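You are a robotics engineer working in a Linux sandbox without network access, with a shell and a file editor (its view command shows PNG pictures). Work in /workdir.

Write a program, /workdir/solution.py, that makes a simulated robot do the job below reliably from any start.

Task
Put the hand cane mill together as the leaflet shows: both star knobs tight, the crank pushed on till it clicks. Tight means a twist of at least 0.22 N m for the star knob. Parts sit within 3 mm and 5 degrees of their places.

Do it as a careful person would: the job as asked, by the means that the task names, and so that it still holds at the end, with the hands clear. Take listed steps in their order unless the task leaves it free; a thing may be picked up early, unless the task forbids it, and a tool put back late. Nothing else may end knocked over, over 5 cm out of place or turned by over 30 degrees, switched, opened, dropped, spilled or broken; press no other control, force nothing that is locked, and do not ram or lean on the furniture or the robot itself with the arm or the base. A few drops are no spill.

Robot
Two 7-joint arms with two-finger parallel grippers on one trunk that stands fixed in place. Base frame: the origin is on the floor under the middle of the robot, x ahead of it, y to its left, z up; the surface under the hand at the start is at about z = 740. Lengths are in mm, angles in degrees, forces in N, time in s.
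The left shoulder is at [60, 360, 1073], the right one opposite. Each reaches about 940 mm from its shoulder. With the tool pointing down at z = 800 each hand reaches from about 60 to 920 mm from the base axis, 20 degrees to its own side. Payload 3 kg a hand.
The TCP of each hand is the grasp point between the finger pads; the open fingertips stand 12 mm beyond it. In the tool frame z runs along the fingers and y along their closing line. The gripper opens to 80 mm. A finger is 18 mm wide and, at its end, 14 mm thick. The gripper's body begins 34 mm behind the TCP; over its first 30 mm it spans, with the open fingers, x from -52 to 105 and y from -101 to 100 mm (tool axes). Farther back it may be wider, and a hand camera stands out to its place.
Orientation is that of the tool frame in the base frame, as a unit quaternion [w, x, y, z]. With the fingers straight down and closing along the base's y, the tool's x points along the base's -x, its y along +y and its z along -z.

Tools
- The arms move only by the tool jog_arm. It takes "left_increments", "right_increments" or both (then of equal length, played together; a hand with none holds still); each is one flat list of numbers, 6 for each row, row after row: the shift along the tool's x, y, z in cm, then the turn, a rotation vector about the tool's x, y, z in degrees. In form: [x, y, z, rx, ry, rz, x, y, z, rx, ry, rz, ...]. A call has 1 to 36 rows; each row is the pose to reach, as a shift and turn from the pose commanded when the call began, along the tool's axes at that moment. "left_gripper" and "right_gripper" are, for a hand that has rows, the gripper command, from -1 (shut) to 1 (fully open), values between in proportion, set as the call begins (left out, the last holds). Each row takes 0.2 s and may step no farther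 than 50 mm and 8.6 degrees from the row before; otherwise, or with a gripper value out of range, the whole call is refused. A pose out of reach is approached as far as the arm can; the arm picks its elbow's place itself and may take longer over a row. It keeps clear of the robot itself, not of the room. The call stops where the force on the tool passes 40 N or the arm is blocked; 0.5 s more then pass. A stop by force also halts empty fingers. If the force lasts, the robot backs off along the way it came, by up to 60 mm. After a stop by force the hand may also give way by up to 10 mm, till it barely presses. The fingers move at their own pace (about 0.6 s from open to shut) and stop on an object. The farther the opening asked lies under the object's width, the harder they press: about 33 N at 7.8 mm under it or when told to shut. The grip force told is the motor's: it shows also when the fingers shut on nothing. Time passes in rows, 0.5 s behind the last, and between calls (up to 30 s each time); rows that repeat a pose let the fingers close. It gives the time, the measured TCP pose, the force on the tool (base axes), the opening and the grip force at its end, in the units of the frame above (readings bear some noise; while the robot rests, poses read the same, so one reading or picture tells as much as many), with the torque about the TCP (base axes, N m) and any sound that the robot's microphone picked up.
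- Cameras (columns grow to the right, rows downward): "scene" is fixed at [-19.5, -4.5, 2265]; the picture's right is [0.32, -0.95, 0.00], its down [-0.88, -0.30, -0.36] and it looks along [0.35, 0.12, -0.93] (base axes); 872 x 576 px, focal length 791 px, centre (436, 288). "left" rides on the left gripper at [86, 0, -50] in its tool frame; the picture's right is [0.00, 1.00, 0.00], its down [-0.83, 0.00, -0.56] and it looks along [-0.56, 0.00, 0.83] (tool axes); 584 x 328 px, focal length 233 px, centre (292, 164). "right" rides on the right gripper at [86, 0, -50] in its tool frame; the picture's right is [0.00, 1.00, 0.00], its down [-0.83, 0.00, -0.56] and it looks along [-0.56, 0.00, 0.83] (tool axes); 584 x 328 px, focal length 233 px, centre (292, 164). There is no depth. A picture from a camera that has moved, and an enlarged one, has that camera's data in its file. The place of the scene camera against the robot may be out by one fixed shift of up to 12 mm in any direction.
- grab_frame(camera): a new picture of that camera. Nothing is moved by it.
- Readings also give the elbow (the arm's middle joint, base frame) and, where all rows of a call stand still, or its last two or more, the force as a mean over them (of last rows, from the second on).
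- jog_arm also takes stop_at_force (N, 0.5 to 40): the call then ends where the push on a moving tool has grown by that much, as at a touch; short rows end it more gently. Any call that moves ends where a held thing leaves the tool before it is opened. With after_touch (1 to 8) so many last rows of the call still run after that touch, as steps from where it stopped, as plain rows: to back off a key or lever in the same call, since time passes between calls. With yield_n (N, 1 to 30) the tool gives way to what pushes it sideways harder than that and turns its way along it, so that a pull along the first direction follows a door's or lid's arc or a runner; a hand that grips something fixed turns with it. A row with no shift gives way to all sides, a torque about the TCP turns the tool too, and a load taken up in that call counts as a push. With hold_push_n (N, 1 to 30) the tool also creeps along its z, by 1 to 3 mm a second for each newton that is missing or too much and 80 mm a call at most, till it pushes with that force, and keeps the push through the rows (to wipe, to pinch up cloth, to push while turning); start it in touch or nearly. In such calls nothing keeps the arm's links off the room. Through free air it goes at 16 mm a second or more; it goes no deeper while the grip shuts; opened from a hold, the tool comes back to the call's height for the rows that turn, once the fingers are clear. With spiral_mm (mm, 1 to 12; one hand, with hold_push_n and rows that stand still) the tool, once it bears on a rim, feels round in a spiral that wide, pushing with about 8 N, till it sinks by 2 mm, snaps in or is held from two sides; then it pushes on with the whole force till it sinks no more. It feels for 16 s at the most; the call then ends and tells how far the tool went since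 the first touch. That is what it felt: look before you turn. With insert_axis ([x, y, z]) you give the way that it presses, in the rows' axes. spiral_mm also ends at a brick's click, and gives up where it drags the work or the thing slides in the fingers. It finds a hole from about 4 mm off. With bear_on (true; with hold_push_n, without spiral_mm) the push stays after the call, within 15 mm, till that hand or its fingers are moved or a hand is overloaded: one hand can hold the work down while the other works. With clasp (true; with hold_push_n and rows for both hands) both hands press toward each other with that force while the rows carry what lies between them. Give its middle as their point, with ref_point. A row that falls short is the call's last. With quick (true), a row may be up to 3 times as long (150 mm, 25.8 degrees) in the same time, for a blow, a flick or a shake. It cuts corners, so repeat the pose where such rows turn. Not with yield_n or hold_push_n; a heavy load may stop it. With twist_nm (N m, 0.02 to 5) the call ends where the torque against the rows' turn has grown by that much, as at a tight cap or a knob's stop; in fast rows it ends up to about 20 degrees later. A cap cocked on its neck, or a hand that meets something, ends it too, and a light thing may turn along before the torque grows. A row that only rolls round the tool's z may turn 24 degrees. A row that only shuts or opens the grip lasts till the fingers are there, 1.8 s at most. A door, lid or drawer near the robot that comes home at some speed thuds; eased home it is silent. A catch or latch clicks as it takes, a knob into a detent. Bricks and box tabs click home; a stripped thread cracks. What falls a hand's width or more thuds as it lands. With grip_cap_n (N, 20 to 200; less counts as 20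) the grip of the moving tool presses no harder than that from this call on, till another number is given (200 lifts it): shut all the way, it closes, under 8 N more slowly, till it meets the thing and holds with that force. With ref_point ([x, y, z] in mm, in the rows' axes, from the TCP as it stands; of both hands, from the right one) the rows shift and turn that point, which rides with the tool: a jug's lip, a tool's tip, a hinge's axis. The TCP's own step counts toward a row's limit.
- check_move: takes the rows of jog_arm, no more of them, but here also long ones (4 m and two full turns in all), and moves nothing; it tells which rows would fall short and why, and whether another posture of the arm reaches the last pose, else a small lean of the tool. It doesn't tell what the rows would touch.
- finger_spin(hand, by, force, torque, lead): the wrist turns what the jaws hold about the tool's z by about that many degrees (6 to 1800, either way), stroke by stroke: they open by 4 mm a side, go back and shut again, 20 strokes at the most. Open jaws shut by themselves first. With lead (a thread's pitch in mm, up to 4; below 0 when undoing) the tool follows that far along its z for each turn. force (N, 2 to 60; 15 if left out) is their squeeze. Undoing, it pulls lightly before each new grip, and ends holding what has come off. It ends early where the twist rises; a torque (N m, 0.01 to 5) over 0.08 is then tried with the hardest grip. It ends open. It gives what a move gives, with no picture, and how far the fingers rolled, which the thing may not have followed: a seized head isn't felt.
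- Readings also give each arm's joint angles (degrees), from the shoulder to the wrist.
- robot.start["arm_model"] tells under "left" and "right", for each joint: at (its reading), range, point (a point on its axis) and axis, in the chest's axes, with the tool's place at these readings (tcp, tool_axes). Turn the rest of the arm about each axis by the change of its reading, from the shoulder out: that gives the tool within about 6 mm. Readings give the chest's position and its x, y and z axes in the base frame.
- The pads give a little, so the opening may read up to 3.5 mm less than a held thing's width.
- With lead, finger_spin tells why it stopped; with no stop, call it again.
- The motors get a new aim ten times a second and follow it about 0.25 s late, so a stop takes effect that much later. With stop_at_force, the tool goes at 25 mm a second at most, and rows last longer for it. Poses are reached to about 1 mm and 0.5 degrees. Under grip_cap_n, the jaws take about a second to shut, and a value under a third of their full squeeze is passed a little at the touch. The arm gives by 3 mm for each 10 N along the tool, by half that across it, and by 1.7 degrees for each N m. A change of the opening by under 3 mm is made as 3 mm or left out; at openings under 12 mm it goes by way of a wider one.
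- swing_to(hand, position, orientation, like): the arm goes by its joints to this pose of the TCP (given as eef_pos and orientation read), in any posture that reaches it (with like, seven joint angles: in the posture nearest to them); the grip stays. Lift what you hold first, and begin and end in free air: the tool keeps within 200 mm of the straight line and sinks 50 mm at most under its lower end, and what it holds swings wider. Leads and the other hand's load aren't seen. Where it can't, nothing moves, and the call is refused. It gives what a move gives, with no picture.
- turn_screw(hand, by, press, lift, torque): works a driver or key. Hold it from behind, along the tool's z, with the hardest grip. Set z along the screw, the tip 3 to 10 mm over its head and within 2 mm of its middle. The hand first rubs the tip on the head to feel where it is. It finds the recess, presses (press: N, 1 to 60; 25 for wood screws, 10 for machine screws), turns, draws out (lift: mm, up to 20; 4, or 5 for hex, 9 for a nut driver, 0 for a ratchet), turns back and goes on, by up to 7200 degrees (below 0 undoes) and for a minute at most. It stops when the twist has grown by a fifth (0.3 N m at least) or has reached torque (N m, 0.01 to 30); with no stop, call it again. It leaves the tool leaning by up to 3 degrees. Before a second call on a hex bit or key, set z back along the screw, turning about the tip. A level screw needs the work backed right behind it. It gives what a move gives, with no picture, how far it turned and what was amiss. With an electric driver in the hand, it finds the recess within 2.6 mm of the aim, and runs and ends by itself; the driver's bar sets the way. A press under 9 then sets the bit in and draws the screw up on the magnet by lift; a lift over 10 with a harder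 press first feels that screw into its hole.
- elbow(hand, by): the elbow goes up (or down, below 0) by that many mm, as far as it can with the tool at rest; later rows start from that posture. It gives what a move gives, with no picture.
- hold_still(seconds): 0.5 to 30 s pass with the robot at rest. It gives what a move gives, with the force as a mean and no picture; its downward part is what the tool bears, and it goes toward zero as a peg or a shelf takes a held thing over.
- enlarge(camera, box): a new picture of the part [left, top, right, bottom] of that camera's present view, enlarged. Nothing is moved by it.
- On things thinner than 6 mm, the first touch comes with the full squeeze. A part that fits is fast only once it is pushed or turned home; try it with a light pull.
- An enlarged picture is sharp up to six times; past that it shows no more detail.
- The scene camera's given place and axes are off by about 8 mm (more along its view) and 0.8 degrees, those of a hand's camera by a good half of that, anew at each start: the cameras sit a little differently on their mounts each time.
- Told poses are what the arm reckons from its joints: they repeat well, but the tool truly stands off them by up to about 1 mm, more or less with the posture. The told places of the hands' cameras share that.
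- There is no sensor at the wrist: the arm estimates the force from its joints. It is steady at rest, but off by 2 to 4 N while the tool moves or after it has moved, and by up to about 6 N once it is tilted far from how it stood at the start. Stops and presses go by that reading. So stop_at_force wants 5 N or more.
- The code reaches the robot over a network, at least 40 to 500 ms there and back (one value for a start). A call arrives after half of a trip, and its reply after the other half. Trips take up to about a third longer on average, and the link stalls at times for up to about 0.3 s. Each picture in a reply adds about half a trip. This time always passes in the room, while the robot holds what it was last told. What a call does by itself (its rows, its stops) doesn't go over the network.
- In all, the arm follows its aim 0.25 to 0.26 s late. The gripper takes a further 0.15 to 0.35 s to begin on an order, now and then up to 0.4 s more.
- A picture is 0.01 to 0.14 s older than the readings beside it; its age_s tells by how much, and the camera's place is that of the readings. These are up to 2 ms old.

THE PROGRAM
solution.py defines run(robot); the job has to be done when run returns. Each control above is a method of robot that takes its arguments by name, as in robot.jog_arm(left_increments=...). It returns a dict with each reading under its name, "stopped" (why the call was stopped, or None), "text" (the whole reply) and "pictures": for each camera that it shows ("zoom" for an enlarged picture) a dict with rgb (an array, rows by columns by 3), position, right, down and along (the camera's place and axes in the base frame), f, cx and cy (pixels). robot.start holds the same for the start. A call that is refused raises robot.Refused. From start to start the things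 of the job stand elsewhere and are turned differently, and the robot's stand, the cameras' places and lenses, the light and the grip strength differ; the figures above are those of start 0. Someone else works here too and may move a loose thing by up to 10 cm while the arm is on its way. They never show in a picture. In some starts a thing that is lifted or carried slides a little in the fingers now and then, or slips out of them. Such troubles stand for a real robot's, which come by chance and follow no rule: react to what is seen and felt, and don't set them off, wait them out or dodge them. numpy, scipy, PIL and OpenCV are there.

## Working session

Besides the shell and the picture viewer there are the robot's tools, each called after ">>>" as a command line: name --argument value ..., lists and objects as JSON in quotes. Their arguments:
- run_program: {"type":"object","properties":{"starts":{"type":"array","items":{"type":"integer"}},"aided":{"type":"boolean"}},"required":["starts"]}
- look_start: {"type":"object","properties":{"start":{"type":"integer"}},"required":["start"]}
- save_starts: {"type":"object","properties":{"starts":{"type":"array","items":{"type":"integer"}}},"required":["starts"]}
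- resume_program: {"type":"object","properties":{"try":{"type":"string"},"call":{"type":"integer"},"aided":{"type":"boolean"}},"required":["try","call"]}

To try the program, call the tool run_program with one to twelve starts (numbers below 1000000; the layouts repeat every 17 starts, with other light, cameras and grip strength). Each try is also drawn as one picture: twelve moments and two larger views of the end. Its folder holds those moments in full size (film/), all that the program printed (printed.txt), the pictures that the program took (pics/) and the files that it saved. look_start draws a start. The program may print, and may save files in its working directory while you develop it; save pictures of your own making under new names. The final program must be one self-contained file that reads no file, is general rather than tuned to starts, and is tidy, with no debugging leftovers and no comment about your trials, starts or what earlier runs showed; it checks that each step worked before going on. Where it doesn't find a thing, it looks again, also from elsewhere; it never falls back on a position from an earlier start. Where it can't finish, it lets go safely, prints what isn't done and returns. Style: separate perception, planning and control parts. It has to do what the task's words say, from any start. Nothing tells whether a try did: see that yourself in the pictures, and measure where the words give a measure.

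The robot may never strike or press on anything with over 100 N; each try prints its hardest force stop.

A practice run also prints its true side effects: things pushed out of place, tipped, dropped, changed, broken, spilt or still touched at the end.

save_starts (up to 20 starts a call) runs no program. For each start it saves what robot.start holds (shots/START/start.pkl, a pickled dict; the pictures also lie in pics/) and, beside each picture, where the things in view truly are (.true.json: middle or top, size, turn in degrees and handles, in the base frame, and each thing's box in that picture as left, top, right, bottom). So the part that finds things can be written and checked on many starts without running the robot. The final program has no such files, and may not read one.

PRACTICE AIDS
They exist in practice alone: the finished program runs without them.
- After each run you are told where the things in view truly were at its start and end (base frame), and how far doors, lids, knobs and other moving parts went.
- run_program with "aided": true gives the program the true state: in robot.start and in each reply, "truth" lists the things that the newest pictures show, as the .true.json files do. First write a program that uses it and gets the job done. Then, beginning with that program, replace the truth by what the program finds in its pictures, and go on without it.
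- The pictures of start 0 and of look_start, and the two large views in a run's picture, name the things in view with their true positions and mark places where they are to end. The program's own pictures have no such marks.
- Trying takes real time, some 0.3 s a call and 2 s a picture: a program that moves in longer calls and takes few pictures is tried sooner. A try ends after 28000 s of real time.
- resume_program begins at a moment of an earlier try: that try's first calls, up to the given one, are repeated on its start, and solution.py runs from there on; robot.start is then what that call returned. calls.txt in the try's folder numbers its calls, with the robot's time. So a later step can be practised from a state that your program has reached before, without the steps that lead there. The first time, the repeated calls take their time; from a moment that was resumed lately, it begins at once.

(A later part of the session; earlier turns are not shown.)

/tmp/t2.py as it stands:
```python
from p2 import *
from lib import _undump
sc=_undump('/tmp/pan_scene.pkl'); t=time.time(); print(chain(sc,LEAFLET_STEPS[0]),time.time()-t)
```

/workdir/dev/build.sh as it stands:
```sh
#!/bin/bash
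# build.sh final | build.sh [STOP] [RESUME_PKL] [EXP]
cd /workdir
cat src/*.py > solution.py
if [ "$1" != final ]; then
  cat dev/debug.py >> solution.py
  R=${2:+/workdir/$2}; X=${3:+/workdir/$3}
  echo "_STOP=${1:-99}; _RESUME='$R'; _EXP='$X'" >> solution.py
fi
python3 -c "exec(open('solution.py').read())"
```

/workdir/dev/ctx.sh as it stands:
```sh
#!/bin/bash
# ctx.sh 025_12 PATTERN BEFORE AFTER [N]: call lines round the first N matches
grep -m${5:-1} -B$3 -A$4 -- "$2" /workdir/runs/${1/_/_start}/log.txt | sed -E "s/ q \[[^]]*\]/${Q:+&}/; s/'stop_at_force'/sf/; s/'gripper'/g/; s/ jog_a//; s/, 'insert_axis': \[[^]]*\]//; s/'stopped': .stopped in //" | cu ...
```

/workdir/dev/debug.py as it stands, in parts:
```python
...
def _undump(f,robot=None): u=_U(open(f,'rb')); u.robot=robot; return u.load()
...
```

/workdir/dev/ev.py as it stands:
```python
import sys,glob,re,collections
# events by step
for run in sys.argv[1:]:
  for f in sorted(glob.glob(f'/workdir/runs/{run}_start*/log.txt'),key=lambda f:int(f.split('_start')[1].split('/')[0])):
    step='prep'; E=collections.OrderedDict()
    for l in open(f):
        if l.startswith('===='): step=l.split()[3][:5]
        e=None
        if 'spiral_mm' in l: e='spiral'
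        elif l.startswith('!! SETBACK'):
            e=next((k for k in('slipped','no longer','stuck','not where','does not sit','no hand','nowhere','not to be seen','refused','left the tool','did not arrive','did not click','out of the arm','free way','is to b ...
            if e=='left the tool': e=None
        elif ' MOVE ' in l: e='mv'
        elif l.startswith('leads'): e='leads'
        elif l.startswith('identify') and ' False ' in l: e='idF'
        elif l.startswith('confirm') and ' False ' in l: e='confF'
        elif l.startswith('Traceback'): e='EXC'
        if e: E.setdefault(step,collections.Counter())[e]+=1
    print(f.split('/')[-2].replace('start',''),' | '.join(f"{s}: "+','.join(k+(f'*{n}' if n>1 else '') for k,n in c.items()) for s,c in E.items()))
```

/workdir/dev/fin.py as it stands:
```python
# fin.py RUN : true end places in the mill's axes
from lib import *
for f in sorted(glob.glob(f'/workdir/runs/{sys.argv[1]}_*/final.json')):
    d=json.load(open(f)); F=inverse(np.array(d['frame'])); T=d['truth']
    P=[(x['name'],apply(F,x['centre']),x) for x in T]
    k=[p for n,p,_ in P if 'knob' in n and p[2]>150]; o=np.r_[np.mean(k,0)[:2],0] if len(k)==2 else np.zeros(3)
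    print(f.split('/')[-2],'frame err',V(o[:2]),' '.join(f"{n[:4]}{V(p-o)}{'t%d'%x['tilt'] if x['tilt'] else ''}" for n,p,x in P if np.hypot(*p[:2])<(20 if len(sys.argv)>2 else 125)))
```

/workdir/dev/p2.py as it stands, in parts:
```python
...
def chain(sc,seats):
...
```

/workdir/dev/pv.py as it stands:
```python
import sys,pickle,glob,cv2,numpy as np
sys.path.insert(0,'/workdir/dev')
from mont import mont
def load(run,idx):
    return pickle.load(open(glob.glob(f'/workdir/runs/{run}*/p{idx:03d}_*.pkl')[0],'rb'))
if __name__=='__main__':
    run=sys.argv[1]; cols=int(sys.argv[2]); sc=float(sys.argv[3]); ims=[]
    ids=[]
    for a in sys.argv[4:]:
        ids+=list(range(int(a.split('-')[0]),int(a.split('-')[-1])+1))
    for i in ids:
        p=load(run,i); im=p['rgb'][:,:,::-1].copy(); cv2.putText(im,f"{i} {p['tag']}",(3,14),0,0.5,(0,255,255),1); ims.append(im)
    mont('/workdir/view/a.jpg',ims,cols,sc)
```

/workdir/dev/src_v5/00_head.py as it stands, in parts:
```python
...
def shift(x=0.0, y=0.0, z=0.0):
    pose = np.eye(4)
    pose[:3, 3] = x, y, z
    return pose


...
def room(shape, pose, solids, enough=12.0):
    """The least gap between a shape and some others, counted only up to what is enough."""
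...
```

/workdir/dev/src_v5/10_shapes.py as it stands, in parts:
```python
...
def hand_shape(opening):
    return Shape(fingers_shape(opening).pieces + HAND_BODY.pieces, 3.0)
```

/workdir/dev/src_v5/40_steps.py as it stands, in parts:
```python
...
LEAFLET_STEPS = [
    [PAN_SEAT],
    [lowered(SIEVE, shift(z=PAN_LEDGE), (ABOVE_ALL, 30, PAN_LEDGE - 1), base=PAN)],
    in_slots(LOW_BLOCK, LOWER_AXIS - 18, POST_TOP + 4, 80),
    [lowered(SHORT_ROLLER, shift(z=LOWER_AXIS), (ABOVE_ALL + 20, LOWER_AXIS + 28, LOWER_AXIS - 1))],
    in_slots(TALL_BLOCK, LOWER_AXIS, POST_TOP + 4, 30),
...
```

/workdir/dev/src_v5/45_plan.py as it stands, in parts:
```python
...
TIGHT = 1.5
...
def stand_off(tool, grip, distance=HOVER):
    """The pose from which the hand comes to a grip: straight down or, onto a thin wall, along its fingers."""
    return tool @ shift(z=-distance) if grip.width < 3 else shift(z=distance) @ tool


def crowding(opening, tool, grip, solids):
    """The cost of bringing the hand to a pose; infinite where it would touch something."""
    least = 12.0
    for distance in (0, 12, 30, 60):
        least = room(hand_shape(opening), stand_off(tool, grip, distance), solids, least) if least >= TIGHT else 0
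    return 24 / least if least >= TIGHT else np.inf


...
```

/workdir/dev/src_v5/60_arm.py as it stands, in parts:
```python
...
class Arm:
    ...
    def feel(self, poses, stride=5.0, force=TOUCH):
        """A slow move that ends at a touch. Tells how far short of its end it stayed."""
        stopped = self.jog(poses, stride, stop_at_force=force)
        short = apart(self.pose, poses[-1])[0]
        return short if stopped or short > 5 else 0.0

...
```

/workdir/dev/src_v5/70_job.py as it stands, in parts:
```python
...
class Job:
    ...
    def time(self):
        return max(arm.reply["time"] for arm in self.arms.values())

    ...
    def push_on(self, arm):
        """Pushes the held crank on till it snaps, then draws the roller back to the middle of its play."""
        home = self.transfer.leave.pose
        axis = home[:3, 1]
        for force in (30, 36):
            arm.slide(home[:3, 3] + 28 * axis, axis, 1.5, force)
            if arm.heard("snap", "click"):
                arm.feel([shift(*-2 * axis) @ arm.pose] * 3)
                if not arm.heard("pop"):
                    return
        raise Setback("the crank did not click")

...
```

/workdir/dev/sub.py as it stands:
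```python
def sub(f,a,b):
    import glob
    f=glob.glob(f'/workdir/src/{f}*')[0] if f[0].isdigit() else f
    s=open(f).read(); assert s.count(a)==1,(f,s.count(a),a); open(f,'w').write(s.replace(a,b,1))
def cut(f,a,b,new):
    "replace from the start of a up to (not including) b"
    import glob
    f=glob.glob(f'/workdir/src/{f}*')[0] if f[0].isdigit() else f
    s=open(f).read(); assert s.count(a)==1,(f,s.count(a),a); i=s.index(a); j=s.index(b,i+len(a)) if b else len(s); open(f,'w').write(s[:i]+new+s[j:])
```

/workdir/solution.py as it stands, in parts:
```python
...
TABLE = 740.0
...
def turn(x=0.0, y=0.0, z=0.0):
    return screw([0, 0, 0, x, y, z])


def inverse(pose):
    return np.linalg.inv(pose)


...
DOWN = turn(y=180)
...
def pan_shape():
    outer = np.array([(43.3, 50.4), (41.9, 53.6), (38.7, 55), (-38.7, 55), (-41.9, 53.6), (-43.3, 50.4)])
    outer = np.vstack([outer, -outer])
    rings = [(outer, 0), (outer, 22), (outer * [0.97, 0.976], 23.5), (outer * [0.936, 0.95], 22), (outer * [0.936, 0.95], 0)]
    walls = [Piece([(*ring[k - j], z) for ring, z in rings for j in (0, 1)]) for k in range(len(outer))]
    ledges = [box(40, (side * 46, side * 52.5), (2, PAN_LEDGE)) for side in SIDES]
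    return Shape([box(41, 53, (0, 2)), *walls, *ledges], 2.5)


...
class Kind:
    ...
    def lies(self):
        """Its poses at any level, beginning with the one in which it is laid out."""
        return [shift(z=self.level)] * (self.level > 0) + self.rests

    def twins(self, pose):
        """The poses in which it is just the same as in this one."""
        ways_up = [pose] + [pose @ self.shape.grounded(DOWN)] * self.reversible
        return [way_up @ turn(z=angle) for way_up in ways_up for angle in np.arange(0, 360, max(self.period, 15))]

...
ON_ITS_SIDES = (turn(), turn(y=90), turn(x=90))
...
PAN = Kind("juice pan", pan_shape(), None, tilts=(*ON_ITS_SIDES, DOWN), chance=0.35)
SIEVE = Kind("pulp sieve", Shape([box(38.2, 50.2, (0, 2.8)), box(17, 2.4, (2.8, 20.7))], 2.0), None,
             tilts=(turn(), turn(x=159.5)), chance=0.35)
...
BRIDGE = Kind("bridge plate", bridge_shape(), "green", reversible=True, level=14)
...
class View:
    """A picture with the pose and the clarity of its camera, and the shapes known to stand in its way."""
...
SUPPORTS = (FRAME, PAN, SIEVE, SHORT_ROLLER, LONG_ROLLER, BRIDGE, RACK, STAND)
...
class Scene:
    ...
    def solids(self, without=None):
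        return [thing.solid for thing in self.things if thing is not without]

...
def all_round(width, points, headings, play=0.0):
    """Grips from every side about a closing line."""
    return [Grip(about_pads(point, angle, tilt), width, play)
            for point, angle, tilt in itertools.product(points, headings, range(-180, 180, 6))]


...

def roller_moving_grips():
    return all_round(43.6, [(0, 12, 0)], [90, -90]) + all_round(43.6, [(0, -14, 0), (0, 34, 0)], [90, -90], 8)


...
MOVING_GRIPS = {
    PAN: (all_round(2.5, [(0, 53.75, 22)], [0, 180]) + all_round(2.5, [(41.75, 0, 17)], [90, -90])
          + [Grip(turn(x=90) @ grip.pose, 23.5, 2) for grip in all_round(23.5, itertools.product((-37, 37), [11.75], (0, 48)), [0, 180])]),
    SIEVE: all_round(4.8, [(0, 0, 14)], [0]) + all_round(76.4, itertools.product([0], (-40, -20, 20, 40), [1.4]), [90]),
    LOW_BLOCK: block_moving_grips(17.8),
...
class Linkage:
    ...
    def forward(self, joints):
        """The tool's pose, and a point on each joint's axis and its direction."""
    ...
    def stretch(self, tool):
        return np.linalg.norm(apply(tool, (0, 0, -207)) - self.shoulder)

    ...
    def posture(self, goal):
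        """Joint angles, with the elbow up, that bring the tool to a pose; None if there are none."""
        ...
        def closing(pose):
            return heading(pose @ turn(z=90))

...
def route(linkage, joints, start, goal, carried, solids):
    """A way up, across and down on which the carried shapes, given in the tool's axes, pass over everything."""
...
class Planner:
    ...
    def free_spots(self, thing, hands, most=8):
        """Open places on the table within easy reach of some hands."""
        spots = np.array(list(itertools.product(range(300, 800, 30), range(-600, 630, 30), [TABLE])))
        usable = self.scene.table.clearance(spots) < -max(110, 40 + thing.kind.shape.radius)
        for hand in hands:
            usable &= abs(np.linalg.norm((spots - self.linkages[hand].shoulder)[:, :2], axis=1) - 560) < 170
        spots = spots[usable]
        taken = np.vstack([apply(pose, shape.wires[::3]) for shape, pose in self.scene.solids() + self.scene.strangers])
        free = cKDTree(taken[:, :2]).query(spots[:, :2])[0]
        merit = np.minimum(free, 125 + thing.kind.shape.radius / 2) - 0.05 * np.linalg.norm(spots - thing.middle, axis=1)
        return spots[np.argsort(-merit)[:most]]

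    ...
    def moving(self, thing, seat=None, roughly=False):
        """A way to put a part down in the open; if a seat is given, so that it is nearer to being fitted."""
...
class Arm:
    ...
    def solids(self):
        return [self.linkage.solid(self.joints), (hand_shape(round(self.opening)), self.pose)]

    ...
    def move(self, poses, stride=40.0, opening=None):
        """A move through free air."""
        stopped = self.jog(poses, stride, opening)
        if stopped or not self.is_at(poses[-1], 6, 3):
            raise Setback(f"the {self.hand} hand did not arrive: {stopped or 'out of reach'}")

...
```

```bash
cd /workdir; dev/py dev/fin.py 041 | cut -c1-420; dev/py dev/ev.py 041 | cut -c1-600
```

```text
041_start34 frame err [0.1 -0.5] juic[-1.0 -1.1 22.4] pulp[-1.0 -1.1 32.4] tall[0.1 58.1 96.4] rubb[-1.2 -58.1 147.4] low [-0.2 -58.1 63.4] tall[-0.2 -58.1 96.4] pinn[-0.2 -58.1 136.4] shor[-0.5 11.0 72.4]t90 long[0.0 -1.0 121.4]t90 brid[0.0 -1.0 161.4] gear[0.5 92.1 81.4] star[21.2 58.1 180.4] star[-21.2 -58.1 180.4]
041_start36 frame err [-0.3 -0.4] juic[-1.0 -0.1 22.5] pulp[-0.0 -0.0 32.5] tall[-0.1 -58.1 96.5] pinn[0.0 59.1 136.5] rubb[-0.0 -59.1 147.5] pinn[-0.1 -58.1 136.5] rubb[0.0 59.1 147.5] shor[0.4 11.0 72.5]t90 long[-0.0 -0.0 121.5]t90 brid[0.9 1.0 161.5] gear[0.4 92.1 81.5] star[-21.1 -58.1 180.5] star[21.1 58.1 180.5]
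041_start37 frame err [0.7 0.6] juic[-0.5 -1.0 22.9] pulp[-0.5 -2.0 32.9] tall[-0.7 -58.0 96.9] pinn[-0.3 58.0 136.9] pinn[-0.7 -58.0 136.9] rubb[-0.3 58.0 147.9] shor[-0.5 11.0 72.9]t90 long[-0.5 -2.0 121.9]t90 brid[-0.5 -1.0 161.9] gear[0.7 92.0 81.9] star[-21.7 -57.9 180.9] star[21.7 57.9 180.9]
041_start38 frame err [0.7 0.1] juic[-0.5 -1.5 22.6] pulp[-0.5 -1.5 32.6] pinn[0.3 58.5 136.6] rubb[-0.7 58.5 147.6] shor[-0.7 9.5 72.6]t90 long[-0.5 -1.5 121.6]t90 brid[-0.5 0.5 161.6] gear[-0.4 92.5 81.6] star[-21.3 -58.0 180.6] star[21.3 58.0 180.6]
041_start39 frame err [0.2 -0.5] juic[-1.1 -1.4 22.5] pulp[-0.1 -1.5 32.5] pinn[0.1 58.6 136.5] rubb[0.1 58.6 147.5] shor[-0.3 10.6 72.5]t90 long[-0.1 -1.5 121.5]t90 brid[-1.0 -0.4 161.5] gear[-0.7 91.8 81.5] star[21.1 58.2 180.5] star[-21.1 -58.2 180.5]
041_start40 frame err [0.4 -0.1] juic[-0.0 -0.5 22.5] pulp[-0.1 -1.5 32.5] rubb[-0.0 58.7 147.5] tall[-0.0 58.7 96.5] pinn[-0.0 58.7 136.5] shor[-0.1 10.6 72.5]t90 long[-0.2 -2.5 121.5]t90 brid[-0.0 -0.5 161.5] gear[-0.2 91.9 81.5] star[21.0 57.9 180.5] star[-21.0 -57.9 180.5]
041_start41 frame err [0.5 -0.2] juic[0.0 -0.9 22.5] pulp[-0.9 1.1 32.5] pinn[0.2 59.0 136.5] rubb[1.2 59.0 147.5] shor[0.4 10.0 72.5]t90 long[-0.0 -1.0 121.5]t90 brid[-1.0 0.0 161.5] gear[0.5 92.1 81.5] star[21.2 58.2 180.5] star[-21.2 -58.2 180.5]
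041_start42 frame err [-0.4 0.9] juic[1.1 1.5 22.8] pulp[1.1 1.5 32.8] pinn[-0.5 58.5 136.8] rubb[-0.5 58.5 147.8] shor[0.3 10.5 72.8]t90 long[0.0 -0.5 121.8]t90 brid[1.0 -0.5 161.8] gear[0.3 92.5 81.8] star[21.4 58.0 180.8] star[-21.4 -58.0 180.8] cran[0.9 -125.6 77.8]t90
041_start43 frame err [1.0 -0.5] juic[-1.0 -0.5 23.0] pulp[0.0 -0.5 33.0] tall[0.6 -57.5 97.0] rubb[-0.5 58.5 148.0] tall[-0.5 58.5 97.0] pinn[-0.5 58.5 137.0] shor[-0.7 11.5 73.0]t90 long[0.0 -0.5 122.0]t90 brid[-0.0 -0.5 162.0] gear[-0.6 92.6 82.0] star[20.5 58.0 181.0] star[-20.5 -58.0 181.0]
041_start45 frame err [-0.6 0.2] juic[0.6 -0.9 22.5] pulp[0.5 0.0 32.5] tall[-0.2 59.1 96.5] rubb[-0.2 59.1 147.5] pinn[-0.2 59.1 136.5] shor[-0.0 12.0 72.5]t90 long[0.6 -1.0 121.5]t90 brid[1.5 0.1 161.5] gear[1.2 93.2 81.5] star[20.9 58.0 180.5] star[-20.9 -58.0 180.5] cran[0.3 -125.1 77.5]t90
041_34 tall: not where,mv | rubbe: spiral | gear: mv
041_36 pulp: no longer | low: mv | tall: mv | pinne: mv | rubbe: spiral,mv | bridg: mv*2 | gear: mv
041_37 pinne: mv | rubbe: mv | gear: mv
041_38 prep: refused | low: not where,mv | tall: mv*2,slipped | pinne: mv | rubbe: mv
041_39 low: not where | tall: mv | pinne: mv | star: mv
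041_40 low: mv | star: mv | crank: mv
041_41 pulp: mv | short: mv*2 | pinne: mv | star: mv
041_42 juice: confF*2 | pulp: slipped*2,spiral | tall: not where,mv | pinne: mv | star: mv*3,did not arrive*2 | gear: mv
041_43 juice: spiral*3,stuck | pinne: mv | star: mv
041_45 juice: confF | pulp: slipped,spiral | gear: mv
```

```bash
cd /workdir && grep -h "^confirm long\|^confirm short\|^confirm crank" runs/041_*/log.txt | cut -c1-130 | sort | awk '{print}' ; W=200 dev/ctx.sh 041_36 "snap" 3 6
```

```text
confirm crank True 0.61 vis 0.86 [0.0 0.2 0.7 0.1 -0.0 0.1] truth-est [-0.1 -0.4 0.6] tilt 90 <85>
confirm crank True 0.72 vis 0.88 [0.0 1.4 0.0 0.4 0.1 0.2] truth-est [0.1 -0.9 0.8] tilt 90 <89>
confirm crank True 0.73 vis 0.86 [-0.0 1.2 0.2 -0.5 -0.0 0.1] truth-est [-0.2 0.3 0.9] tilt 90 <93>
confirm crank True 0.74 vis 0.88 [0.0 1.2 -0.0 -0.3 -0.0 0.2]  <94>
confirm crank True 0.74 vis 0.88 [0.0 1.2 0.0 0.6 0.1 0.1] truth-est [0.2 -0.0 0.6] tilt 90 <81>
confirm crank True 0.75 vis 0.88 [0.0 -0.0 0.8 -0.5 -0.0 0.1] truth-est [-0.5 -0.1 0.6] tilt 90 <83>
confirm crank True 0.75 vis 0.90 [0.0 1.0 -0.5 -0.5 -0.1 0.2] truth-est [-0.8 -0.6 0.6] tilt 90 <82>
confirm crank True 0.76 vis 0.90 [0.0 1.0 -0.5 -0.4 -0.0 0.1] truth-est [0.1 -0.3 1.0] tilt 90 <82>
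confirm crank True 0.77 vis 0.88 [-0.0 0.8 0.4 0.4 0.0 -0.0] truth-est [0.8 0.2 0.5] tilt 90 <84>
confirm crank True 0.78 vis 0.86 [0.0 1.5 0.4 0.2 0.0 0.2] truth-est [0.6 -1.4 1.2] tilt 90 <84>
confirm long r True 0.38 vis 0.94 [0.7 -0.5 -0.0 0.1 -0.0 0.0] truth-est [-0.3 1.5 0.5] tilt 90 <43>
confirm long r True 0.38 vis 0.94 [0.7 0.2 -0.0 0.1 -0.0 0.2] truth-est [-0.5 -0.4 0.6] tilt 90 <46>
confirm long r True 0.40 vis 0.93 [-0.0 0.8 -0.0 0.1 -0.0 0.4] truth-est [0.5 0.9 0.9] tilt 90 <48>
confirm long r True 0.43 vis 0.94 [0.7 0.4 -0.0 0.0 0.0 0.1] truth-est [-0.5 1.4 0.9] tilt 90 <38>
confirm long r True 0.45 vis 0.93 [0.1 0.2 -0.0 0.1 -0.0 0.1] truth-est [-0.0 0.1 0.5] tilt 90 <42>
confirm long r True 0.45 vis 0.94 [0.6 -0.3 -0.0 0.1 -0.0 -0.2] truth-est [-0.5 0.8 0.5] tilt 90 <40>
confirm long r True 0.46 vis 0.94 [0.4 0.2 -0.0 0.1 -0.0 -0.2] truth-est [-0.3 1.4 0.5] tilt 90 <41>
confirm long r True 0.49 vis 0.94 [0.0 -0.1 -0.0 0.1 0.0 -0.1] truth-est [0.3 -0.1 0.4] tilt 90 <42>
confirm long r True 0.49 vis 0.94 [0.4 -0.7 -0.0 0.1 -0.0 0.4] truth-est [0.5 1.0 1.0] tilt 90 <42>
confirm long r True 0.50 vis 0.94 [-0.2 -0.3 -0.0 0.1 0.0 -0.2] truth-est [-0.9 0.1 0.5] tilt 90 <45>
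confirm short  True 0.35 vis 0.95 [0.8 -1.8 0.0 0.0 -0.0 0.1] truth-est [0.1 1.9 0.5] tilt 90 <31>
confirm short  True 0.37 vis 0.91 [0.8 -1.8 -0.0 0.1 -0.0 0.4] truth-est [-0.7 1.7 0.6] tilt 90 <30>
confirm short  True 0.39 vis 0.87 [0.8 -0.7 0.0 0.1 -0.0 0.1] truth-est [-0.6 1.3 0.5] tilt 90 <28>
confirm short  True 0.40 vis 0.87 [0.7 -0.1 -0.0 0.1 0.0 0.4] truth-est [0.7 0.9 0.9] tilt 90 <26>
confirm short  True 0.44 vis 0.87 [-0.7 0.7 -0.0 0.1 -0.0 -0.2] truth-est [0.5 1.0 0.9] tilt 90 <32>
confirm short  True 0.44 vis 0.89 [0.4 0.8 -0.0 0.1 0.0 0.0] truth-est [-1.2 0.0 0.5] tilt 90 <31>
confirm short  True 0.45 vis 0.88 [0.4 0.5 -0.0 0.0 -0.0 0.4] truth-est [0.2 1.1 0.5] tilt 90 <29>
confirm short  True 0.46 vis 0.88 [-0.2 0.0 -0.0 0.1 -0.0 0.2] truth-est [0.5 1.3 1.0] tilt 90 <30>
confirm short  True 0.46 vis 0.88 [-0.4 0.3 -0.0 0.1 -0.0 -0.2] truth-est [0.3 0.1 0.5] tilt 90 <28>
confirm short  True 0.48 vis 0.88 [-0.9 0.2 0.0 0.0 0.0 0.2] truth-est [0.5 0.5 0.4] tilt 90 <26>
  747 1728s r n2 {sf: 8.0} [609.0 56.4 868.3] F [1 1 -2] M [-0.06 0.26 -0.09] w 23.5 
  748 1729s r n1 {sf: 8.0} [608.3 57.8 867.8] F [0 1 -2] M [-0.09 0.20 -0.12] w 23.5 
  749 1731s r n6 {sf: 8.0} [609.0 71.7 867.9] F [0 1 -1] M [-0.08 0.23 -0.13] w 23.5 
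  750 1735s r n27 {sf: 30} [610.4 86.2 868.7] F [1 -3 1] M [-0.14 0.29 -0.14] w 23.5 ## {row 19 (right hand): TOUCH", 'heard': 'snap'}
  751 1736s r n3 {sf: 8.0} [610.1 85.9 868.7] F [2 2 2] M [-0.08 0.29 -0.15] w 23.5 
  752 1738s r n1 {g: -0.22} [610.1 85.9 868.7] F [1 -0 0] M [-0.06 0.22 -0.10] w 31.5 
  753 1741s r n8  [607.9 51.9 958.8] F [0 0 -1] M [-0.06 0.16 -0.04] w 31.5 
confirm crank True 0.74 vis 0.88 [0.0 1.2 -0.0 -0.3 -0.0 0.2]  <94>
  756 1744s r n10  [507.2 -23.6 1080.5] F [1 2 -0] M [-0.33 0.20 -0.02] w 31.5 
  757 1749s r swing n0  [99.3 -689.8 1132.8] F [2 0 -0] M [-0.06 0.30 -0.03] w 31.5 
```

```bash
cd /workdir && W=260 dev/ctx.sh 041_42 "did not arrive" 5 1; python3 - <<'EOF'
import json
for t in json.load(open('/workdir/runs/041_start42/final.json'))['truth']['things'] if isinstance(json.load(open('/workdir/runs/041_start42/final.json'))['truth'],dict) else json.load(open('/workdir/runs/041_start42/final.json'))['truth']:
    if 'roller' in t['name'] or 'crank' in t['name']: print({k:v for k,v in t.items() if k!='box'})
EOF
```

```text
PLAN star knob left MOVE from [563 88] to [510 -60 740] cost 9+9 w 32.5 lean 53
  563 1029s r n10  [462.5 28.6 1079.6] F [-0 -0 2] M [0.09 0.16 -0.12] w 39.8 
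  564 1032s r swing n0  [99.8 -690.2 1132.6] F [1 -0 -1] M [0.19 0.40 -0.11] w 39.8 
  565 1036s l swing n0  [550.4 89.7 1080.0] F [-1 -1 1] M [-0.17 0.08 0.10] w 79.9 
  566 1041s l n16 {g: 0.15} [564.2 85.2 866.4] F [-4 -2 2] M [-0.15 -0.04 0.01] w 45.8 ## {row 16 (left hand): the force on the tool passed its limit at 50 N (the readings are from after the stop)', 'stops so far': '1, the hardest at 50 N'}
!! SETBACK the left hand did not arrive: stopped in row 16 (left hand): the force on the tool passed its limit at 50 N (the readings are from after the stop); the commanded pose is now the measured one
  567 1045s l n19  [552.3 92.9 1080.2] F [-2 0 -0] M [-0.37 -0.13 0.09] w 45.8 ## {'stops so far': '1, the hardest at 50 N'}
{'name': 'short roller', 'centre': [592.0, 204.0, 812.0], 'size': [49.0, 49.0, 169.0], 'yaw': 2.0, 'tilt': 90, 'foot_top_z': [783.0, 840.0]}
{'name': 'long roller', 'centre': [592.0, 193.0, 861.0], 'size': [49.0, 49.0, 195.0], 'yaw': -178.0, 'tilt': 90, 'foot_top_z': [832.0, 889.0]}
{'name': 'crank', 'centre': [596.0, 68.0, 817.0], 'size': [112.0, 24.0, 94.0], 'yaw': 4.0, 'tilt': 90, 'foot_top_z': [761.0, 873.0]}
```

```bash
cd /workdir && for s in 34 37 38 39 40 41 42 43 45; do grep -A2 "'snap'" runs/041_start$s/log.txt | grep -o "\[[0-9. -]*\] F \[[0-9. -]*\]" | tr '\n' ' '; echo; done; awk '/==== STEP 9/,/==== STEP 10/' runs/041_start42/log.txt | grep -v "^sight\|^remeas" | grep "PLAN\|SETBACK\|limit\|identify\|inspect\|refresh" | cut -c1-170
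```

```text
[545.5 121.1 869.2] F [1 -3 0] [546.1 120.7 869.1] F [1 0 0] [546.0 119.6 868.1] F [2 -1 -1] 
[585.9 150.9 869.4] F [-1 -3 2] [585.3 149.8 869.2] F [-1 2 -0] [585.7 149.5 869.5] F [-1 1 1] 
[531.6 80.5 868.9] F [0 -3 2] [531.1 80.2 868.9] F [3 2 4] [531.1 80.3 868.8] F [1 0 2] 
[628.2 97.0 869.2] F [-1 -1 1] [627.8 96.0 869.3] F [0 3 1] [628.0 95.7 869.3] F [-2 -0 -1] 
[600.2 -32.7 867.1] F [0 -2 -4] [600.0 -33.6 867.2] F [1 3 -4] [599.9 -34.9 867.5] F [1 2 -2] 
[580.4 -31.8 868.5] F [-1 -4 -1] [580.0 -32.4 868.4] F [1 1 -0] [580.1 -33.5 867.5] F [-0 -1 -0] 
[595.1 110.4 868.0] F [0 -3 0] [594.4 109.9 868.2] F [3 2 0] [594.5 108.5 867.4] F [1 1 1] 
[610.0 -9.0 868.6] F [-0 -3 -0] [609.2 -9.6 868.7] F [2 1 2] [609.2 -9.6 868.7] F [1 -2 -0] 
[562.1 62.4 868.2] F [0 -0 1] [560.9 62.4 868.4] F [2 4 2] [560.7 61.3 867.5] F [-0 3 2] 
identify star k [563 87 757] True star k 0.65 [563 88 752] up [-0.01 -0.01 1.00] truth-est [0.7 -0.1 1.7] tilt 0 <71>
PLAN star knob right seat from [703 -63] to [573 134 904] cost 2+0 w 32.5 lean 0
inspect star k  0.58 [-0.5 -0.0 -0.0 -0.0 0.0 0.1] truth-est [0.3 2.4 0.0] tilt 0 <72>
PLAN star knob left MOVE from [563 88] to [510 -60 740] cost 9+9 w 32.5 lean 53
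  566 1041s l jog_a n16 {'gripper': 0.15} [564.2 85.2 866.4] F [-4 -2 2] M [-0.15 -0.04 0.01] w 45.8 q [37 38 6 100 -48 83 -35] ## {'stopped': 'stopped in row 16 (left ha
!! SETBACK the left hand did not arrive: stopped in row 16 (left hand): the force on the tool passed its limit at 50 N (the readings are from after the stop); the command
PLAN star knob right MOVE from [563 88] to [510 -60 740] cost 10+6 w 32.5 lean 29
  571 1063s r jog_a n14 {'gripper': 0.15} [564.4 86.4 870.5] F [-3 -1 6] M [0.10 0.10 -0.28] w 45.7 q [18 33 25 115 30 11 -70] ## {'stopped': 'stopped in row 14 (right ha
!! SETBACK the right hand did not arrive: stopped in row 14 (right hand): the force on the tool passed its limit at 46 N (the readings are from after the stop); the comma
PLAN star knob right MOVE from [563 88] to [510 -60 740] cost 11+5 w 32.5 lean 23
inspect star k  0.48 [0.9 -0.4 0.0 -0.0 -0.0 0.5] truth-est [-0.1 0.5 1.7] tilt 0 <76>
PLAN star knob left seat from [510 -60] to [612 252 904] cost 2+0 w 32.5 lean 0
inspect star k  0.67 [-0.0 -1.5 -0.0 -0.0 0.0 0.0] truth-est [0.7 -0.3 0.0] tilt 0 <78>
```

```bash
cd /workdir && cat > /tmp/e.py <<'EOF'
from sub import *
sub('45','''    least = 12.0
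    for distance in (0, 12, 30, 60):
        least = room(hand_shape(opening), stand_off(tool, grip, distance), solids, least) if least >= TIGHT else 0
''','''    last = [stand_off(tool, grip, distance) for distance in (0, 12, 30, 60)]
    least = 12.0
    for pose in last + [shift(z=height) @ last[-1] for height in (25, 50, 75, 105)]:
        least = room(hand_shape(opening), pose, solids, least) if least >= TIGHT else 0
''')
sub('70','arm.feel([shift(*-2 * axis) @ arm.pose] * 3)','arm.feel([shift(*-length * axis) @ arm.pose for length in (2, 2, 3.5, 3.5, 3.5)], force=12)')
EOF
dev/py /tmp/e.py; cat dev/p1.py; ls runs/041_start42/*.pkl; cat > /tmp/t3.py <<'EOF'
from p2 import *
from lib import _undump
for f in sorted(glob.glob('runs/041_*/state00*.pkl'))+sorted(glob.glob('runs/038_*/state00*.pkl')):
    j=_undump(f); sc=j.scene; t=time.time(); out=[]
    import p2; p2.L={h:a.linkage for h,a in j.arms.items()}
    for step in LEAFLET_STEPS: out+=[re.sub(r' w.*\]',']',x) for x in chain(sc,step)]
    print(f[5:16],' '.join(out),'%.0fs'%(time.time()-t),flush=True)
EOF
timeout 570 dev/py /tmp/t3.py
```

```text
from lib import *
KINDS={k.name:k for k in globals().values() if isinstance(k,Kind)}
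def layout(s):
    sc=Scene(None)
    for n,p in pickle.load(open(f'dev/lay{s}.pkl','rb')):
        if n in KINDS and n!='bridge stand': sc.things.append(Thing(KINDS[n],p,loose=n not in('frame','leaflet','roller rack')))
    sc.frame=sc.things[0]; sc.things.append(Thing(STAND,sc.loose(BRIDGE)[0].pose@shift(z=-14),loose=False))
    sc.table=Shape([box((-320,500),(-670,615),2000).moved(sc.frame.pose)])
    return sc
st=pickle.load(open('shots/0/start.pkl','rb')); L={h:Linkage(st,h) for h in('left','right')}
if __name__=='__main__':
  for s in map(int,sys.argv[1:]):
    sc=layout(s); out=[]; t0=time.time()
    for step in LEAFLET_STEPS:
        seats=list(step); n=0
        while seats:
            n+=1
            try: p=Planner(sc,L).next_transfer(seats); assert n<7
            except (Setback,AssertionError) as e:
                out.append(seats[0].kind.name.upper()+'!!'); th=sc.loose(seats[0].kind)[0]; th.pose=sc.frame.pose@seats.pop().pose; th.loose=False; continue
            nm=p.thing.kind.name[:3]
            out.append(f"{p.hand[0]}{p.take.cost:.0f}" if p.seat else f"[{nm.upper()}:{p.hand[0]}{p.take.cost:.0f} w{p.grip.width} t{lean(p.take.pose@p.grip.pose):.0f}]")
            p.thing.pose=p.leave.pose
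            if p.seat: p.thing.loose=False; seats.remove(p.seat)
    print(s,' '.join(out),'%.0fs'%(time.time()-t0))
runs/041_start42/state00_c57.pkl
runs/041_start42/state01_c87.pkl
runs/041_start42/state02_c182.pkl
runs/041_start42/state03_c234.pkl
runs/041_start42/state04_c263.pkl
runs/041_start42/state05_c359.pkl
runs/041_start42/state06_c380.pkl
runs/041_start42/state07_c447.pkl
runs/041_start42/state08_c497.pkl
runs/041_start42/state09_c521.pkl
runs/041_start42/state10_c615.pkl
runs/041_start42/state11_c663.pkl
041_start34 r2 l2 r2 r4 l2 l2 [tal:r3] r2 l2 l2 l2 r2 r5 l3 r2 l2 [gea:r5] l4 l5 8s
041_start36 r2 l2 r2 [low:r3] l4 l2 r2 [tal:r9] l2 l3 l2 [pin:r5] l2 r2 [rub:r2] l2 [bri:l12] l2 l2 r2 [gea:l5] l4 r6 12s
041_start37 r2 l2 r2 l2 l2 r2 l2 l2 r2 [pin:r3] l2 r2 [rub:l4] l2 l3 l2 r7 [gea:l3] l2 r4 9s
041_start38 r2 l5 l2 r11 l2 l2 [tal:l4] r2 l2 r2 l14 r2 [rub:r6] r2 l3 r2 l2 l2 r6 17s
041_start39 r2 l2 l2 l2 l2 r2 [tal:r4] l2 l2 r2 [pin:r3] l2 l2 r3 l4 l2 [sta:r7] l2 l2 r5 9s
041_start40 r2 l3 r2 [low:r4] r2 l2 l2 r2 l2 l2 l4 r2 r2 l4 r2 [sta:l3] l2 l2 [cra:r3] r5 8s
041_start41 r2 [pul:l2] r2 l2 r2 [gea:l2] l2 r2 r2 l2 r2 [pin:l5] l2 r2 l2 r4 r3 [sta:r4] r2 l3 r5 10s
041_start42 l2 l2 r2 l2 l2 l2 l2 l2 r2 [pin:r3] l2 r2 l2 l3 r2 [sta:r11] l2 [gea:l2] l5 r10 13s
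041_start43 r2 l6 l2 r2 l2 r2 l2 l2 r2 [pin:r6] r2 r2 l2 l3 r2 [sta:r3] l2 l3 r5 10s
041_start45 r2 l2 r2 l4 l2 l2 r2 l2 l2 r2 l2 r5 l3 r2 r3 [gea:l2] l5 r6 7s
038_start21 r2 l5 l2 r11 l2 l2 [tal:l4] r2 l2 r2 l10 r2 [rub:r6] r2 l3 r2 l2 l2 r6 18s
038_start26 r2 l6 l2 r2 l2 r2 l2 l2 r2 [pin:r6] l2 r2 l2 l3 r2 [sta:l3] l2 l3 r5 10s
038_start27 r2 l5 r2 r2 l2 l2 r2 l2 l2 r2 l2 r2 l3 r2 l3 l3 r5 8s
038_start28 r2 l2 r2 l4 l2 l2 r2 l2 l2 r2 l2 r8 l3 r2 r3 [gea:l2] l5 r6 7s
038_start29 l3 l2 l2 r2 l2 l2 r2 [lon:l3] l3 r2 l2 r2 r2 l3 l2 l2 l2 r6 6s
038_start31 r2 l5 l2 l2 l2 l2 [tal:r4] l2 l2 r2 l5 r3 l2 l3 r2 [sta:r2] l2 l2 r5 8s
038_start32 r2 l2 r2 [low:l11] l2 l2 l2 l2 l2 l2 [pin:l5] l2 r2 [rub:r3] l2 l4 r2 l3 [gea:l3] l6 r6 12s
038_start33 l2 [sho:l2] l2 r2 r2 l2 l2 [tal:r5] r2 l2 r2 [pin:r3] r2 l2 r2 l17 r2 l2 l2 l4 9s
038_start35 r2 l10 r3 [low:r10] r2 l2 l2 r2 l2 r2 [pin:r3] r2 l2 r7 l3 r2 r5 l3 r5 12s
038_start44 r2 l5 l2 r2 l3 l2 r2 l9 l2 r2 l2 r2 l3 r2 l3 l2 r5 8s
```

```bash
cd /workdir && bash dev/build.sh final && awk 'length>125{print FILENAME":"FNR": "length}' src/*.py | wc -l && awk 'length>128{print FILENAME":"FNR": "$0}' src/*.py; python3 - <<'EOF'
import ast,re
src=open('/workdir/solution.py').read(); t=ast.parse(src)
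names=set()
for n in ast.walk(t):
    if isinstance(n,(ast.FunctionDef,ast.ClassDef)): names.add(n.name)
for n in t.body:
    if isinstance(n,ast.Assign):
        for x in ast.walk(n.targets[0]):
            if isinstance(x,ast.Name): names.add(x.id)
    if isinstance(n,(ast.Import,ast.ImportFrom)): names|={a.asname or a.name for a in n.names}
print('unused',[n for n in names if len(re.findall(r'\b'+n+r'\b',src))<2])
for f in ast.walk(t):
    if isinstance(f,ast.FunctionDef):
        loads={x.id for x in ast.walk(f) if isinstance(x,ast.Name) and isinstance(x.ctx,ast.Load)}
        st={x.id for x in ast.walk(f) if isinstance(x,ast.Name) and isinstance(x.ctx,ast.Store)}|{a.arg for a in f.args.args}
        u=st-loads-{'_','self'}
        if u: print(f.name,u)
print(sum(len(l)>120 for l in src.splitlines()),len(src.splitlines()))
EOF
```

```text
12
src/10_shapes.py:144: TALL_BLOCK = replace(LOW_BLOCK, name="tall bearing block", shape=block_shape(49, True, True), reversible=True, tilts=ON_ITS_SIDES)
src/40_steps.py:151:           + [Grip(turn(x=90) @ grip.pose, 23.5, 2) for grip in all_round(23.5, itertools.product((-37, 37), [11.75], (0, 48)), [0, 180])]),
src/45_plan.py:83:         return next((near for near in drawn if self.stretch(near) < 740 or self.posture(shift(*-5 * inward) @ near) is not None), pose)
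src/45_plan.py:236:     return min((option for option in options if option and np.isfinite(option.cost)), key=lambda option: option.cost, default=None)
src/45_plan.py:309:         return [hand for hand in self.linkages if any(self.seat_hold(hand, seat, grip, solids) for grip in FITTING_GRIPS[seat.kind])]
src/45_plan.py:429:         pairings = [list(zip(some, order)) for some in itertools.permutations(things) for order in itertools.permutations(seats)]
unused []
31 2260
```

```bash
cd /workdir && awk 'length>120 && length<=128{print FILENAME":"FNR": "$0}' src/*.py | cut -c5-
```

```text
10_shapes.py:37:     rings = [(outer, 0), (outer, 22), (outer * [0.97, 0.976], 23.5), (outer * [0.936, 0.95], 22), (outer * [0.936, 0.95], 0)]
10_shapes.py:143: LOW_BLOCK = Kind("low bearing block", block_shape(17.8, True, False), "brass", 2, tilts=(*ON_ITS_SIDES, DOWN), chance=0.4)
10_shapes.py:147: SHORT_ROLLER = Kind("short roller", roller_shape(74), "black", period=360, level=35.8, tilts=(turn(x=1.7),), chance=0.22)
10_shapes.py:196:         pieces += [loft([(8.8, layer, -5.2), (8.8, layer, 9.5), (6.5, layer, 12)]) for layer in (span(0, 9.5), span(9.5, 14.5))]
20_view.py:134:         return [(strength * np.maximum((xx - yy) * np.cos(a) + 2 * xy * np.sin(a), 0) ** 2).astype(np.uint8) for a in angles]
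30_search.py:75:     ground = np.stack(np.meshgrid(np.arange(150, 1250, step), np.arange(-900, 1000, step), TABLE, indexing="ij"), -1)[:, :, 0]
30_search.py:80:         flat = np.mean([sample(sign, view.project(ground + (0, 0, height))) for sign, view in zip(signs, views)], axis=0)
30_search.py:81:         layers.append(cv2.GaussianBlur(flat, (0, 0), 0.6 * radius / step) - cv2.GaussianBlur(flat, (0, 0), 1.5 * radius / step))
30_search.py:137:     poses = [shift(*spot) @ turn(z=k * span / (2 * count + 1)) @ shift(*-spot) @ guess for k in range(-count, count + 1)]
30_search.py:176:         found = {kind: best(recognise([view], kind, spot, kind.lies if tumbled else kind.lies[:1], others)) for kind in kinds}
35_scene.py:50:         return View(self.robot.grab_frame(camera=self.name)["pictures"][self.name], self.correction, self.clarity, blockers)
35_scene.py:212:         others = [thing.solid for thing in self.things if thing.kind not in SUPPORTS or kind.tint in (None, thing.kind.tint)]
40_steps.py:62:     return [home @ corner @ screw([x, y * side, z, roll * side, pitch, 0]) @ inverse(corner) for x, y, z, roll, pitch in stages]
40_steps.py:95:     return [Grip(shift(*point) @ turn(z=angle) @ DOWN @ shift(x=offset), width) for angle in headings for offset in offsets]
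40_steps.py:159:     BRIDGE: all_round(58, [(0, 0, 10.5)], [0]) + all_round(58, itertools.product((-45, -22, 22, 45), [0], [10.5]), [0], 8),
45_plan.py:101:         headings = np.unwrap([closing(self.forward(between)[0]) for between in np.linspace(joints, final, 9)], period=360)
45_plan.py:188:     return max(thing.kind.rests, key=lambda rest: max(twin[2, :3] @ rest[2, :3] for twin in thing.kind.twins(thing.pose)))
45_plan.py:293:         loose = [thing.solid for thing in self.scene.things if thing.loose and any(thing.pose is pose for _, pose in solids)]
45_plan.py:329:         merit = np.minimum(free, 125 + thing.kind.shape.radius / 2) - 0.05 * np.linalg.norm(spots - thing.middle, axis=1)
45_plan.py:417:         return next(filter(None, (self.moving(other, roughly=roughly) for roughly in (False, True) for other in others)), None)
45_plan.py:424:         direct = {(thing, seat): self.fitting(thing, seat, self.scene.solids(thing)) for thing in things for seat in seats}
60_arm.py:26:         self.lookout = shift(500, 120 + 180 * outward, TABLE + 700) @ turn(y=-15) @ turn(z=90) @ DOWN @ inverse(self.lens)
70_job.py:43:         way = route(arm.linkage, arm.joints, arm.pose, goal, carried, self.scene.solids(arm.held) + self.scene.strangers)
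70_job.py:58:         """Cameras with their views of the whole table: the one overhead, if there is one, then the hands' from high up."""
70_job.py:275:             finishes = {PAN: self.centre, SIEVE: self.centre, KNOB: self.screw_on, COVER: self.tuck_in, CRANK: self.push_on}
```

```bash
cd /workdir && cat > /tmp/e.py <<'EOF'
from sub import *
sub('10','(outer * [0.97, 0.976], 23.5), (outer * [0.936, 0.95], 22), (outer * [0.936, 0.95], 0)]','(outer * [0.97, 0.976], 23.5), (inner, 22), (inner, 0)]')
sub('10','    outer = np.vstack([outer, -outer])\n','    outer = np.vstack([outer, -outer])\n    inner = outer * [0.936, 0.95]\n')
sub('10','"brass", 2, tilts=(*ON_ITS_SIDES, DOWN), chance=0.4)','"brass", 2,\n                 tilts=(*ON_ITS_SIDES, DOWN), chance=0.4)')
sub('10','True, True), reversible=True, tilts=ON_ITS_SIDES)','True, True),\n                     reversible=True, tilts=ON_ITS_SIDES)')
sub('10','level=35.8, tilts=(turn(x=1.7),), chance=0.22)','level=35.8,\n                    tilts=(turn(x=1.7),), chance=0.22)')
sub('10','(6.5, layer, 12)]) for layer','(6.5, layer, 12)])\n                   for layer')
sub('20','.astype(np.uint8) for a in angles]','.astype(np.uint8)\n                for a in angles]')
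sub('30','    ground = np.stack(np.meshgrid(np.arange(150, 1250, step), np.arange(-900, 1000, step), TABLE, indexing="ij"), -1)[:, :, 0]','    ahead, aside = np.arange(150, 1250, step), np.arange(-900, 1000, step)\n    ground = np.stack(np.meshgrid(ahead, aside, TABLE, indexing="ij"), -1)[:, :, 0]')
sub('30','for sign, view in zip(signs, views)], axis=0)','for sign, view in zip(signs, views)], 0)')
sub('30','        layers.append(cv2.GaussianBlur(flat, (0, 0), 0.6 * radius / step) - cv2.GaussianBlur(flat, (0, 0), 1.5 * radius / step))','        patch, around = (cv2.GaussianBlur(flat, (0, 0), size * radius / step) for size in (0.6, 1.5))\n        layers.append(patch - around)')
sub('30','@ shift(*-spot) @ guess for k in','@ shift(*-spot) @ guess\n             for k in')
sub('30','else kind.lies[:1], others)) for kind in kinds}','else kind.lies[:1], others))\n                 for kind in kinds}')
sub('35','        return View(self.robot.grab_frame(camera=self.name)["pictures"][self.name], self.correction, self.clarity, blockers)','        reply = self.robot.grab_frame(camera=self.name)\n        return View(reply["pictures"][self.name], self.correction, self.clarity, blockers)')
sub('35','for thing in self.things if thing.kind not in SUPPORTS or','for thing in self.things\n                  if thing.kind not in SUPPORTS or')
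sub('40','@ inverse(corner) for x, y, z, roll','@ inverse(corner)\n            for x, y, z, roll')
sub('40','shift(x=offset), width) for angle','shift(x=offset), width)\n            for angle')
sub('40','    BRIDGE: all_round(58, [(0, 0, 10.5)], [0]) + all_round(58, itertools.product((-45, -22, 22, 45), [0], [10.5]), [0], 8),','    BRIDGE: (all_round(58, [(0, 0, 10.5)], [0])\n             + all_round(58, itertools.product((-45, -22, 22, 45), [0], [10.5]), [0], 8)),')
cut('40','    PAN: (all_round(2.5, [(0, 53.75, 22)]','    SIEVE: all_round(4.8','    PAN: pan_moving_grips(),\n')
sub('40','def roller_moving_grips():','''def pan_moving_grips():
    """By a wall or, where it stands on its side, from its bottom to its rim."""
    across = all_round(23.5, itertools.product((-37, 37), [11.75], (0, 48)), [0, 180], 2)
    return (all_round(2.5, [(0, 53.75, 22)], [0, 180]) + all_round(2.5, [(41.75, 0, 17)], [90, -90])
            + [replace(grip, pose=turn(x=90) @ grip.pose) for grip in across])


def roller_moving_grips():''')
sub('45','        return next((near for near in drawn if self.stretch(near) < 740 or self.posture(shift(*-5 * inward) @ near) is not None), pose)','        return next((near for near in drawn\n                     if self.stretch(near) < 740 or self.posture(shift(*-5 * inward) @ near) is not None), pose)')
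sub('45','    return min((option for option in options if option and np.isfinite(option.cost)), key=lambda option: option.cost, default=None)','    possible = [option for option in options if option and np.isfinite(option.cost)]\n    return min(possible, key=lambda option: option.cost, default=None)')
sub('45','for hand in self.linkages if any(self.seat_hold','for hand in self.linkages\n                if any(self.seat_hold')
sub('45','list(zip(some, order)) for some in','list(zip(some, order))\n                    for some in')
sub('45','        headings = np.unwrap([closing(self.forward(between)[0]) for between in np.linspace(joints, final, 9)], period=360)','        postures = np.linspace(joints, final, 9)\n        headings = np.unwrap([closing(self.forward(posture)[0]) for posture in postures], period=360)')
sub('45','    return max(thing.kind.rests, key=lambda rest: max(twin[2, :3] @ rest[2, :3] for twin in thing.kind.twins(thing.pose)))','    twins = thing.kind.twins(thing.pose)\n    return max(thing.kind.rests, key=lambda rest: max(twin[2, :3] @ rest[2, :3] for twin in twins))')
sub('45','for thing in self.scene.things if thing.loose and any(thing.pose is','for thing in self.scene.things\n                 if thing.loose and any(thing.pose is')
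sub('45','''        free = cKDTree(taken[:, :2]).query(spots[:, :2])[0]
        merit = np.minimum(free, 125 + thing.kind.shape.radius / 2) - 0.05''','''        free = np.minimum(cKDTree(taken[:, :2]).query(spots[:, :2])[0], 125 + thing.kind.shape.radius / 2)
        merit = free - 0.05''')
sub('45','        return next(filter(None, (self.moving(other, roughly=roughly) for roughly in (False, True) for other in others)), None)','        ways = (self.moving(other, roughly=roughly) for roughly in (False, True) for other in others)\n        return next(filter(None, ways), None)')
sub('45','self.scene.solids(thing)) for thing in things for seat in seats}','self.scene.solids(thing))\n                  for thing in things for seat in seats}')
sub('60','        self.lookout = shift(500, 120 + 180 * outward, TABLE + 700) @ turn(y=-15) @ turn(z=90) @ DOWN @ inverse(self.lens)','        high_eye = shift(500, 120 + 180 * outward, TABLE + 700) @ turn(y=-15) @ turn(z=90) @ DOWN\n        self.lookout = high_eye @ inverse(self.lens)')
sub('70','''        way = route(arm.linkage, arm.joints, arm.pose, goal, carried, self.scene.solids(arm.held) + self.scene.strangers)
        arm.move(way, opening=opening)''','''        solids = self.scene.solids(arm.held) + self.scene.strangers
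        arm.move(route(arm.linkage, arm.joints, arm.pose, goal, carried, solids), opening=opening)''')
sub('70','"""Cameras with their views of the whole table: the one overhead, if there is one, then the hands\' from high up."""','"""Cameras with their views of the whole table: the one overhead, if any, then the hands\' from high up."""')
EOF
dev/py /tmp/e.py; bash dev/build.sh final; awk 'length>120' solution.py | wc -l; dev/py /tmp/t2.py; dev/py dev/s2.py 036_24 | cut -c1-150; rm -rf dev/src_v5; cp -r src dev/src_v5
```

```text
1
['[jui:r6 w24 t7>12]', '[jui:r9 w2 t54>36]', 'l2'] 1.5970218181610107
036_24 left missing [] [] err 4.4 zooms 29 11s table [225 -621] [1071 678] [('[964 -451]', 184), ('[915 555]', 167)]
036_24 right missing ['juice '] ['pinned 0.46 [3 -2 -0] 0'] err 5.9 zooms 36 12s table [226 -611] [1071 680] [('[965 -472]', 160), ('[916 533]', 183)]
```

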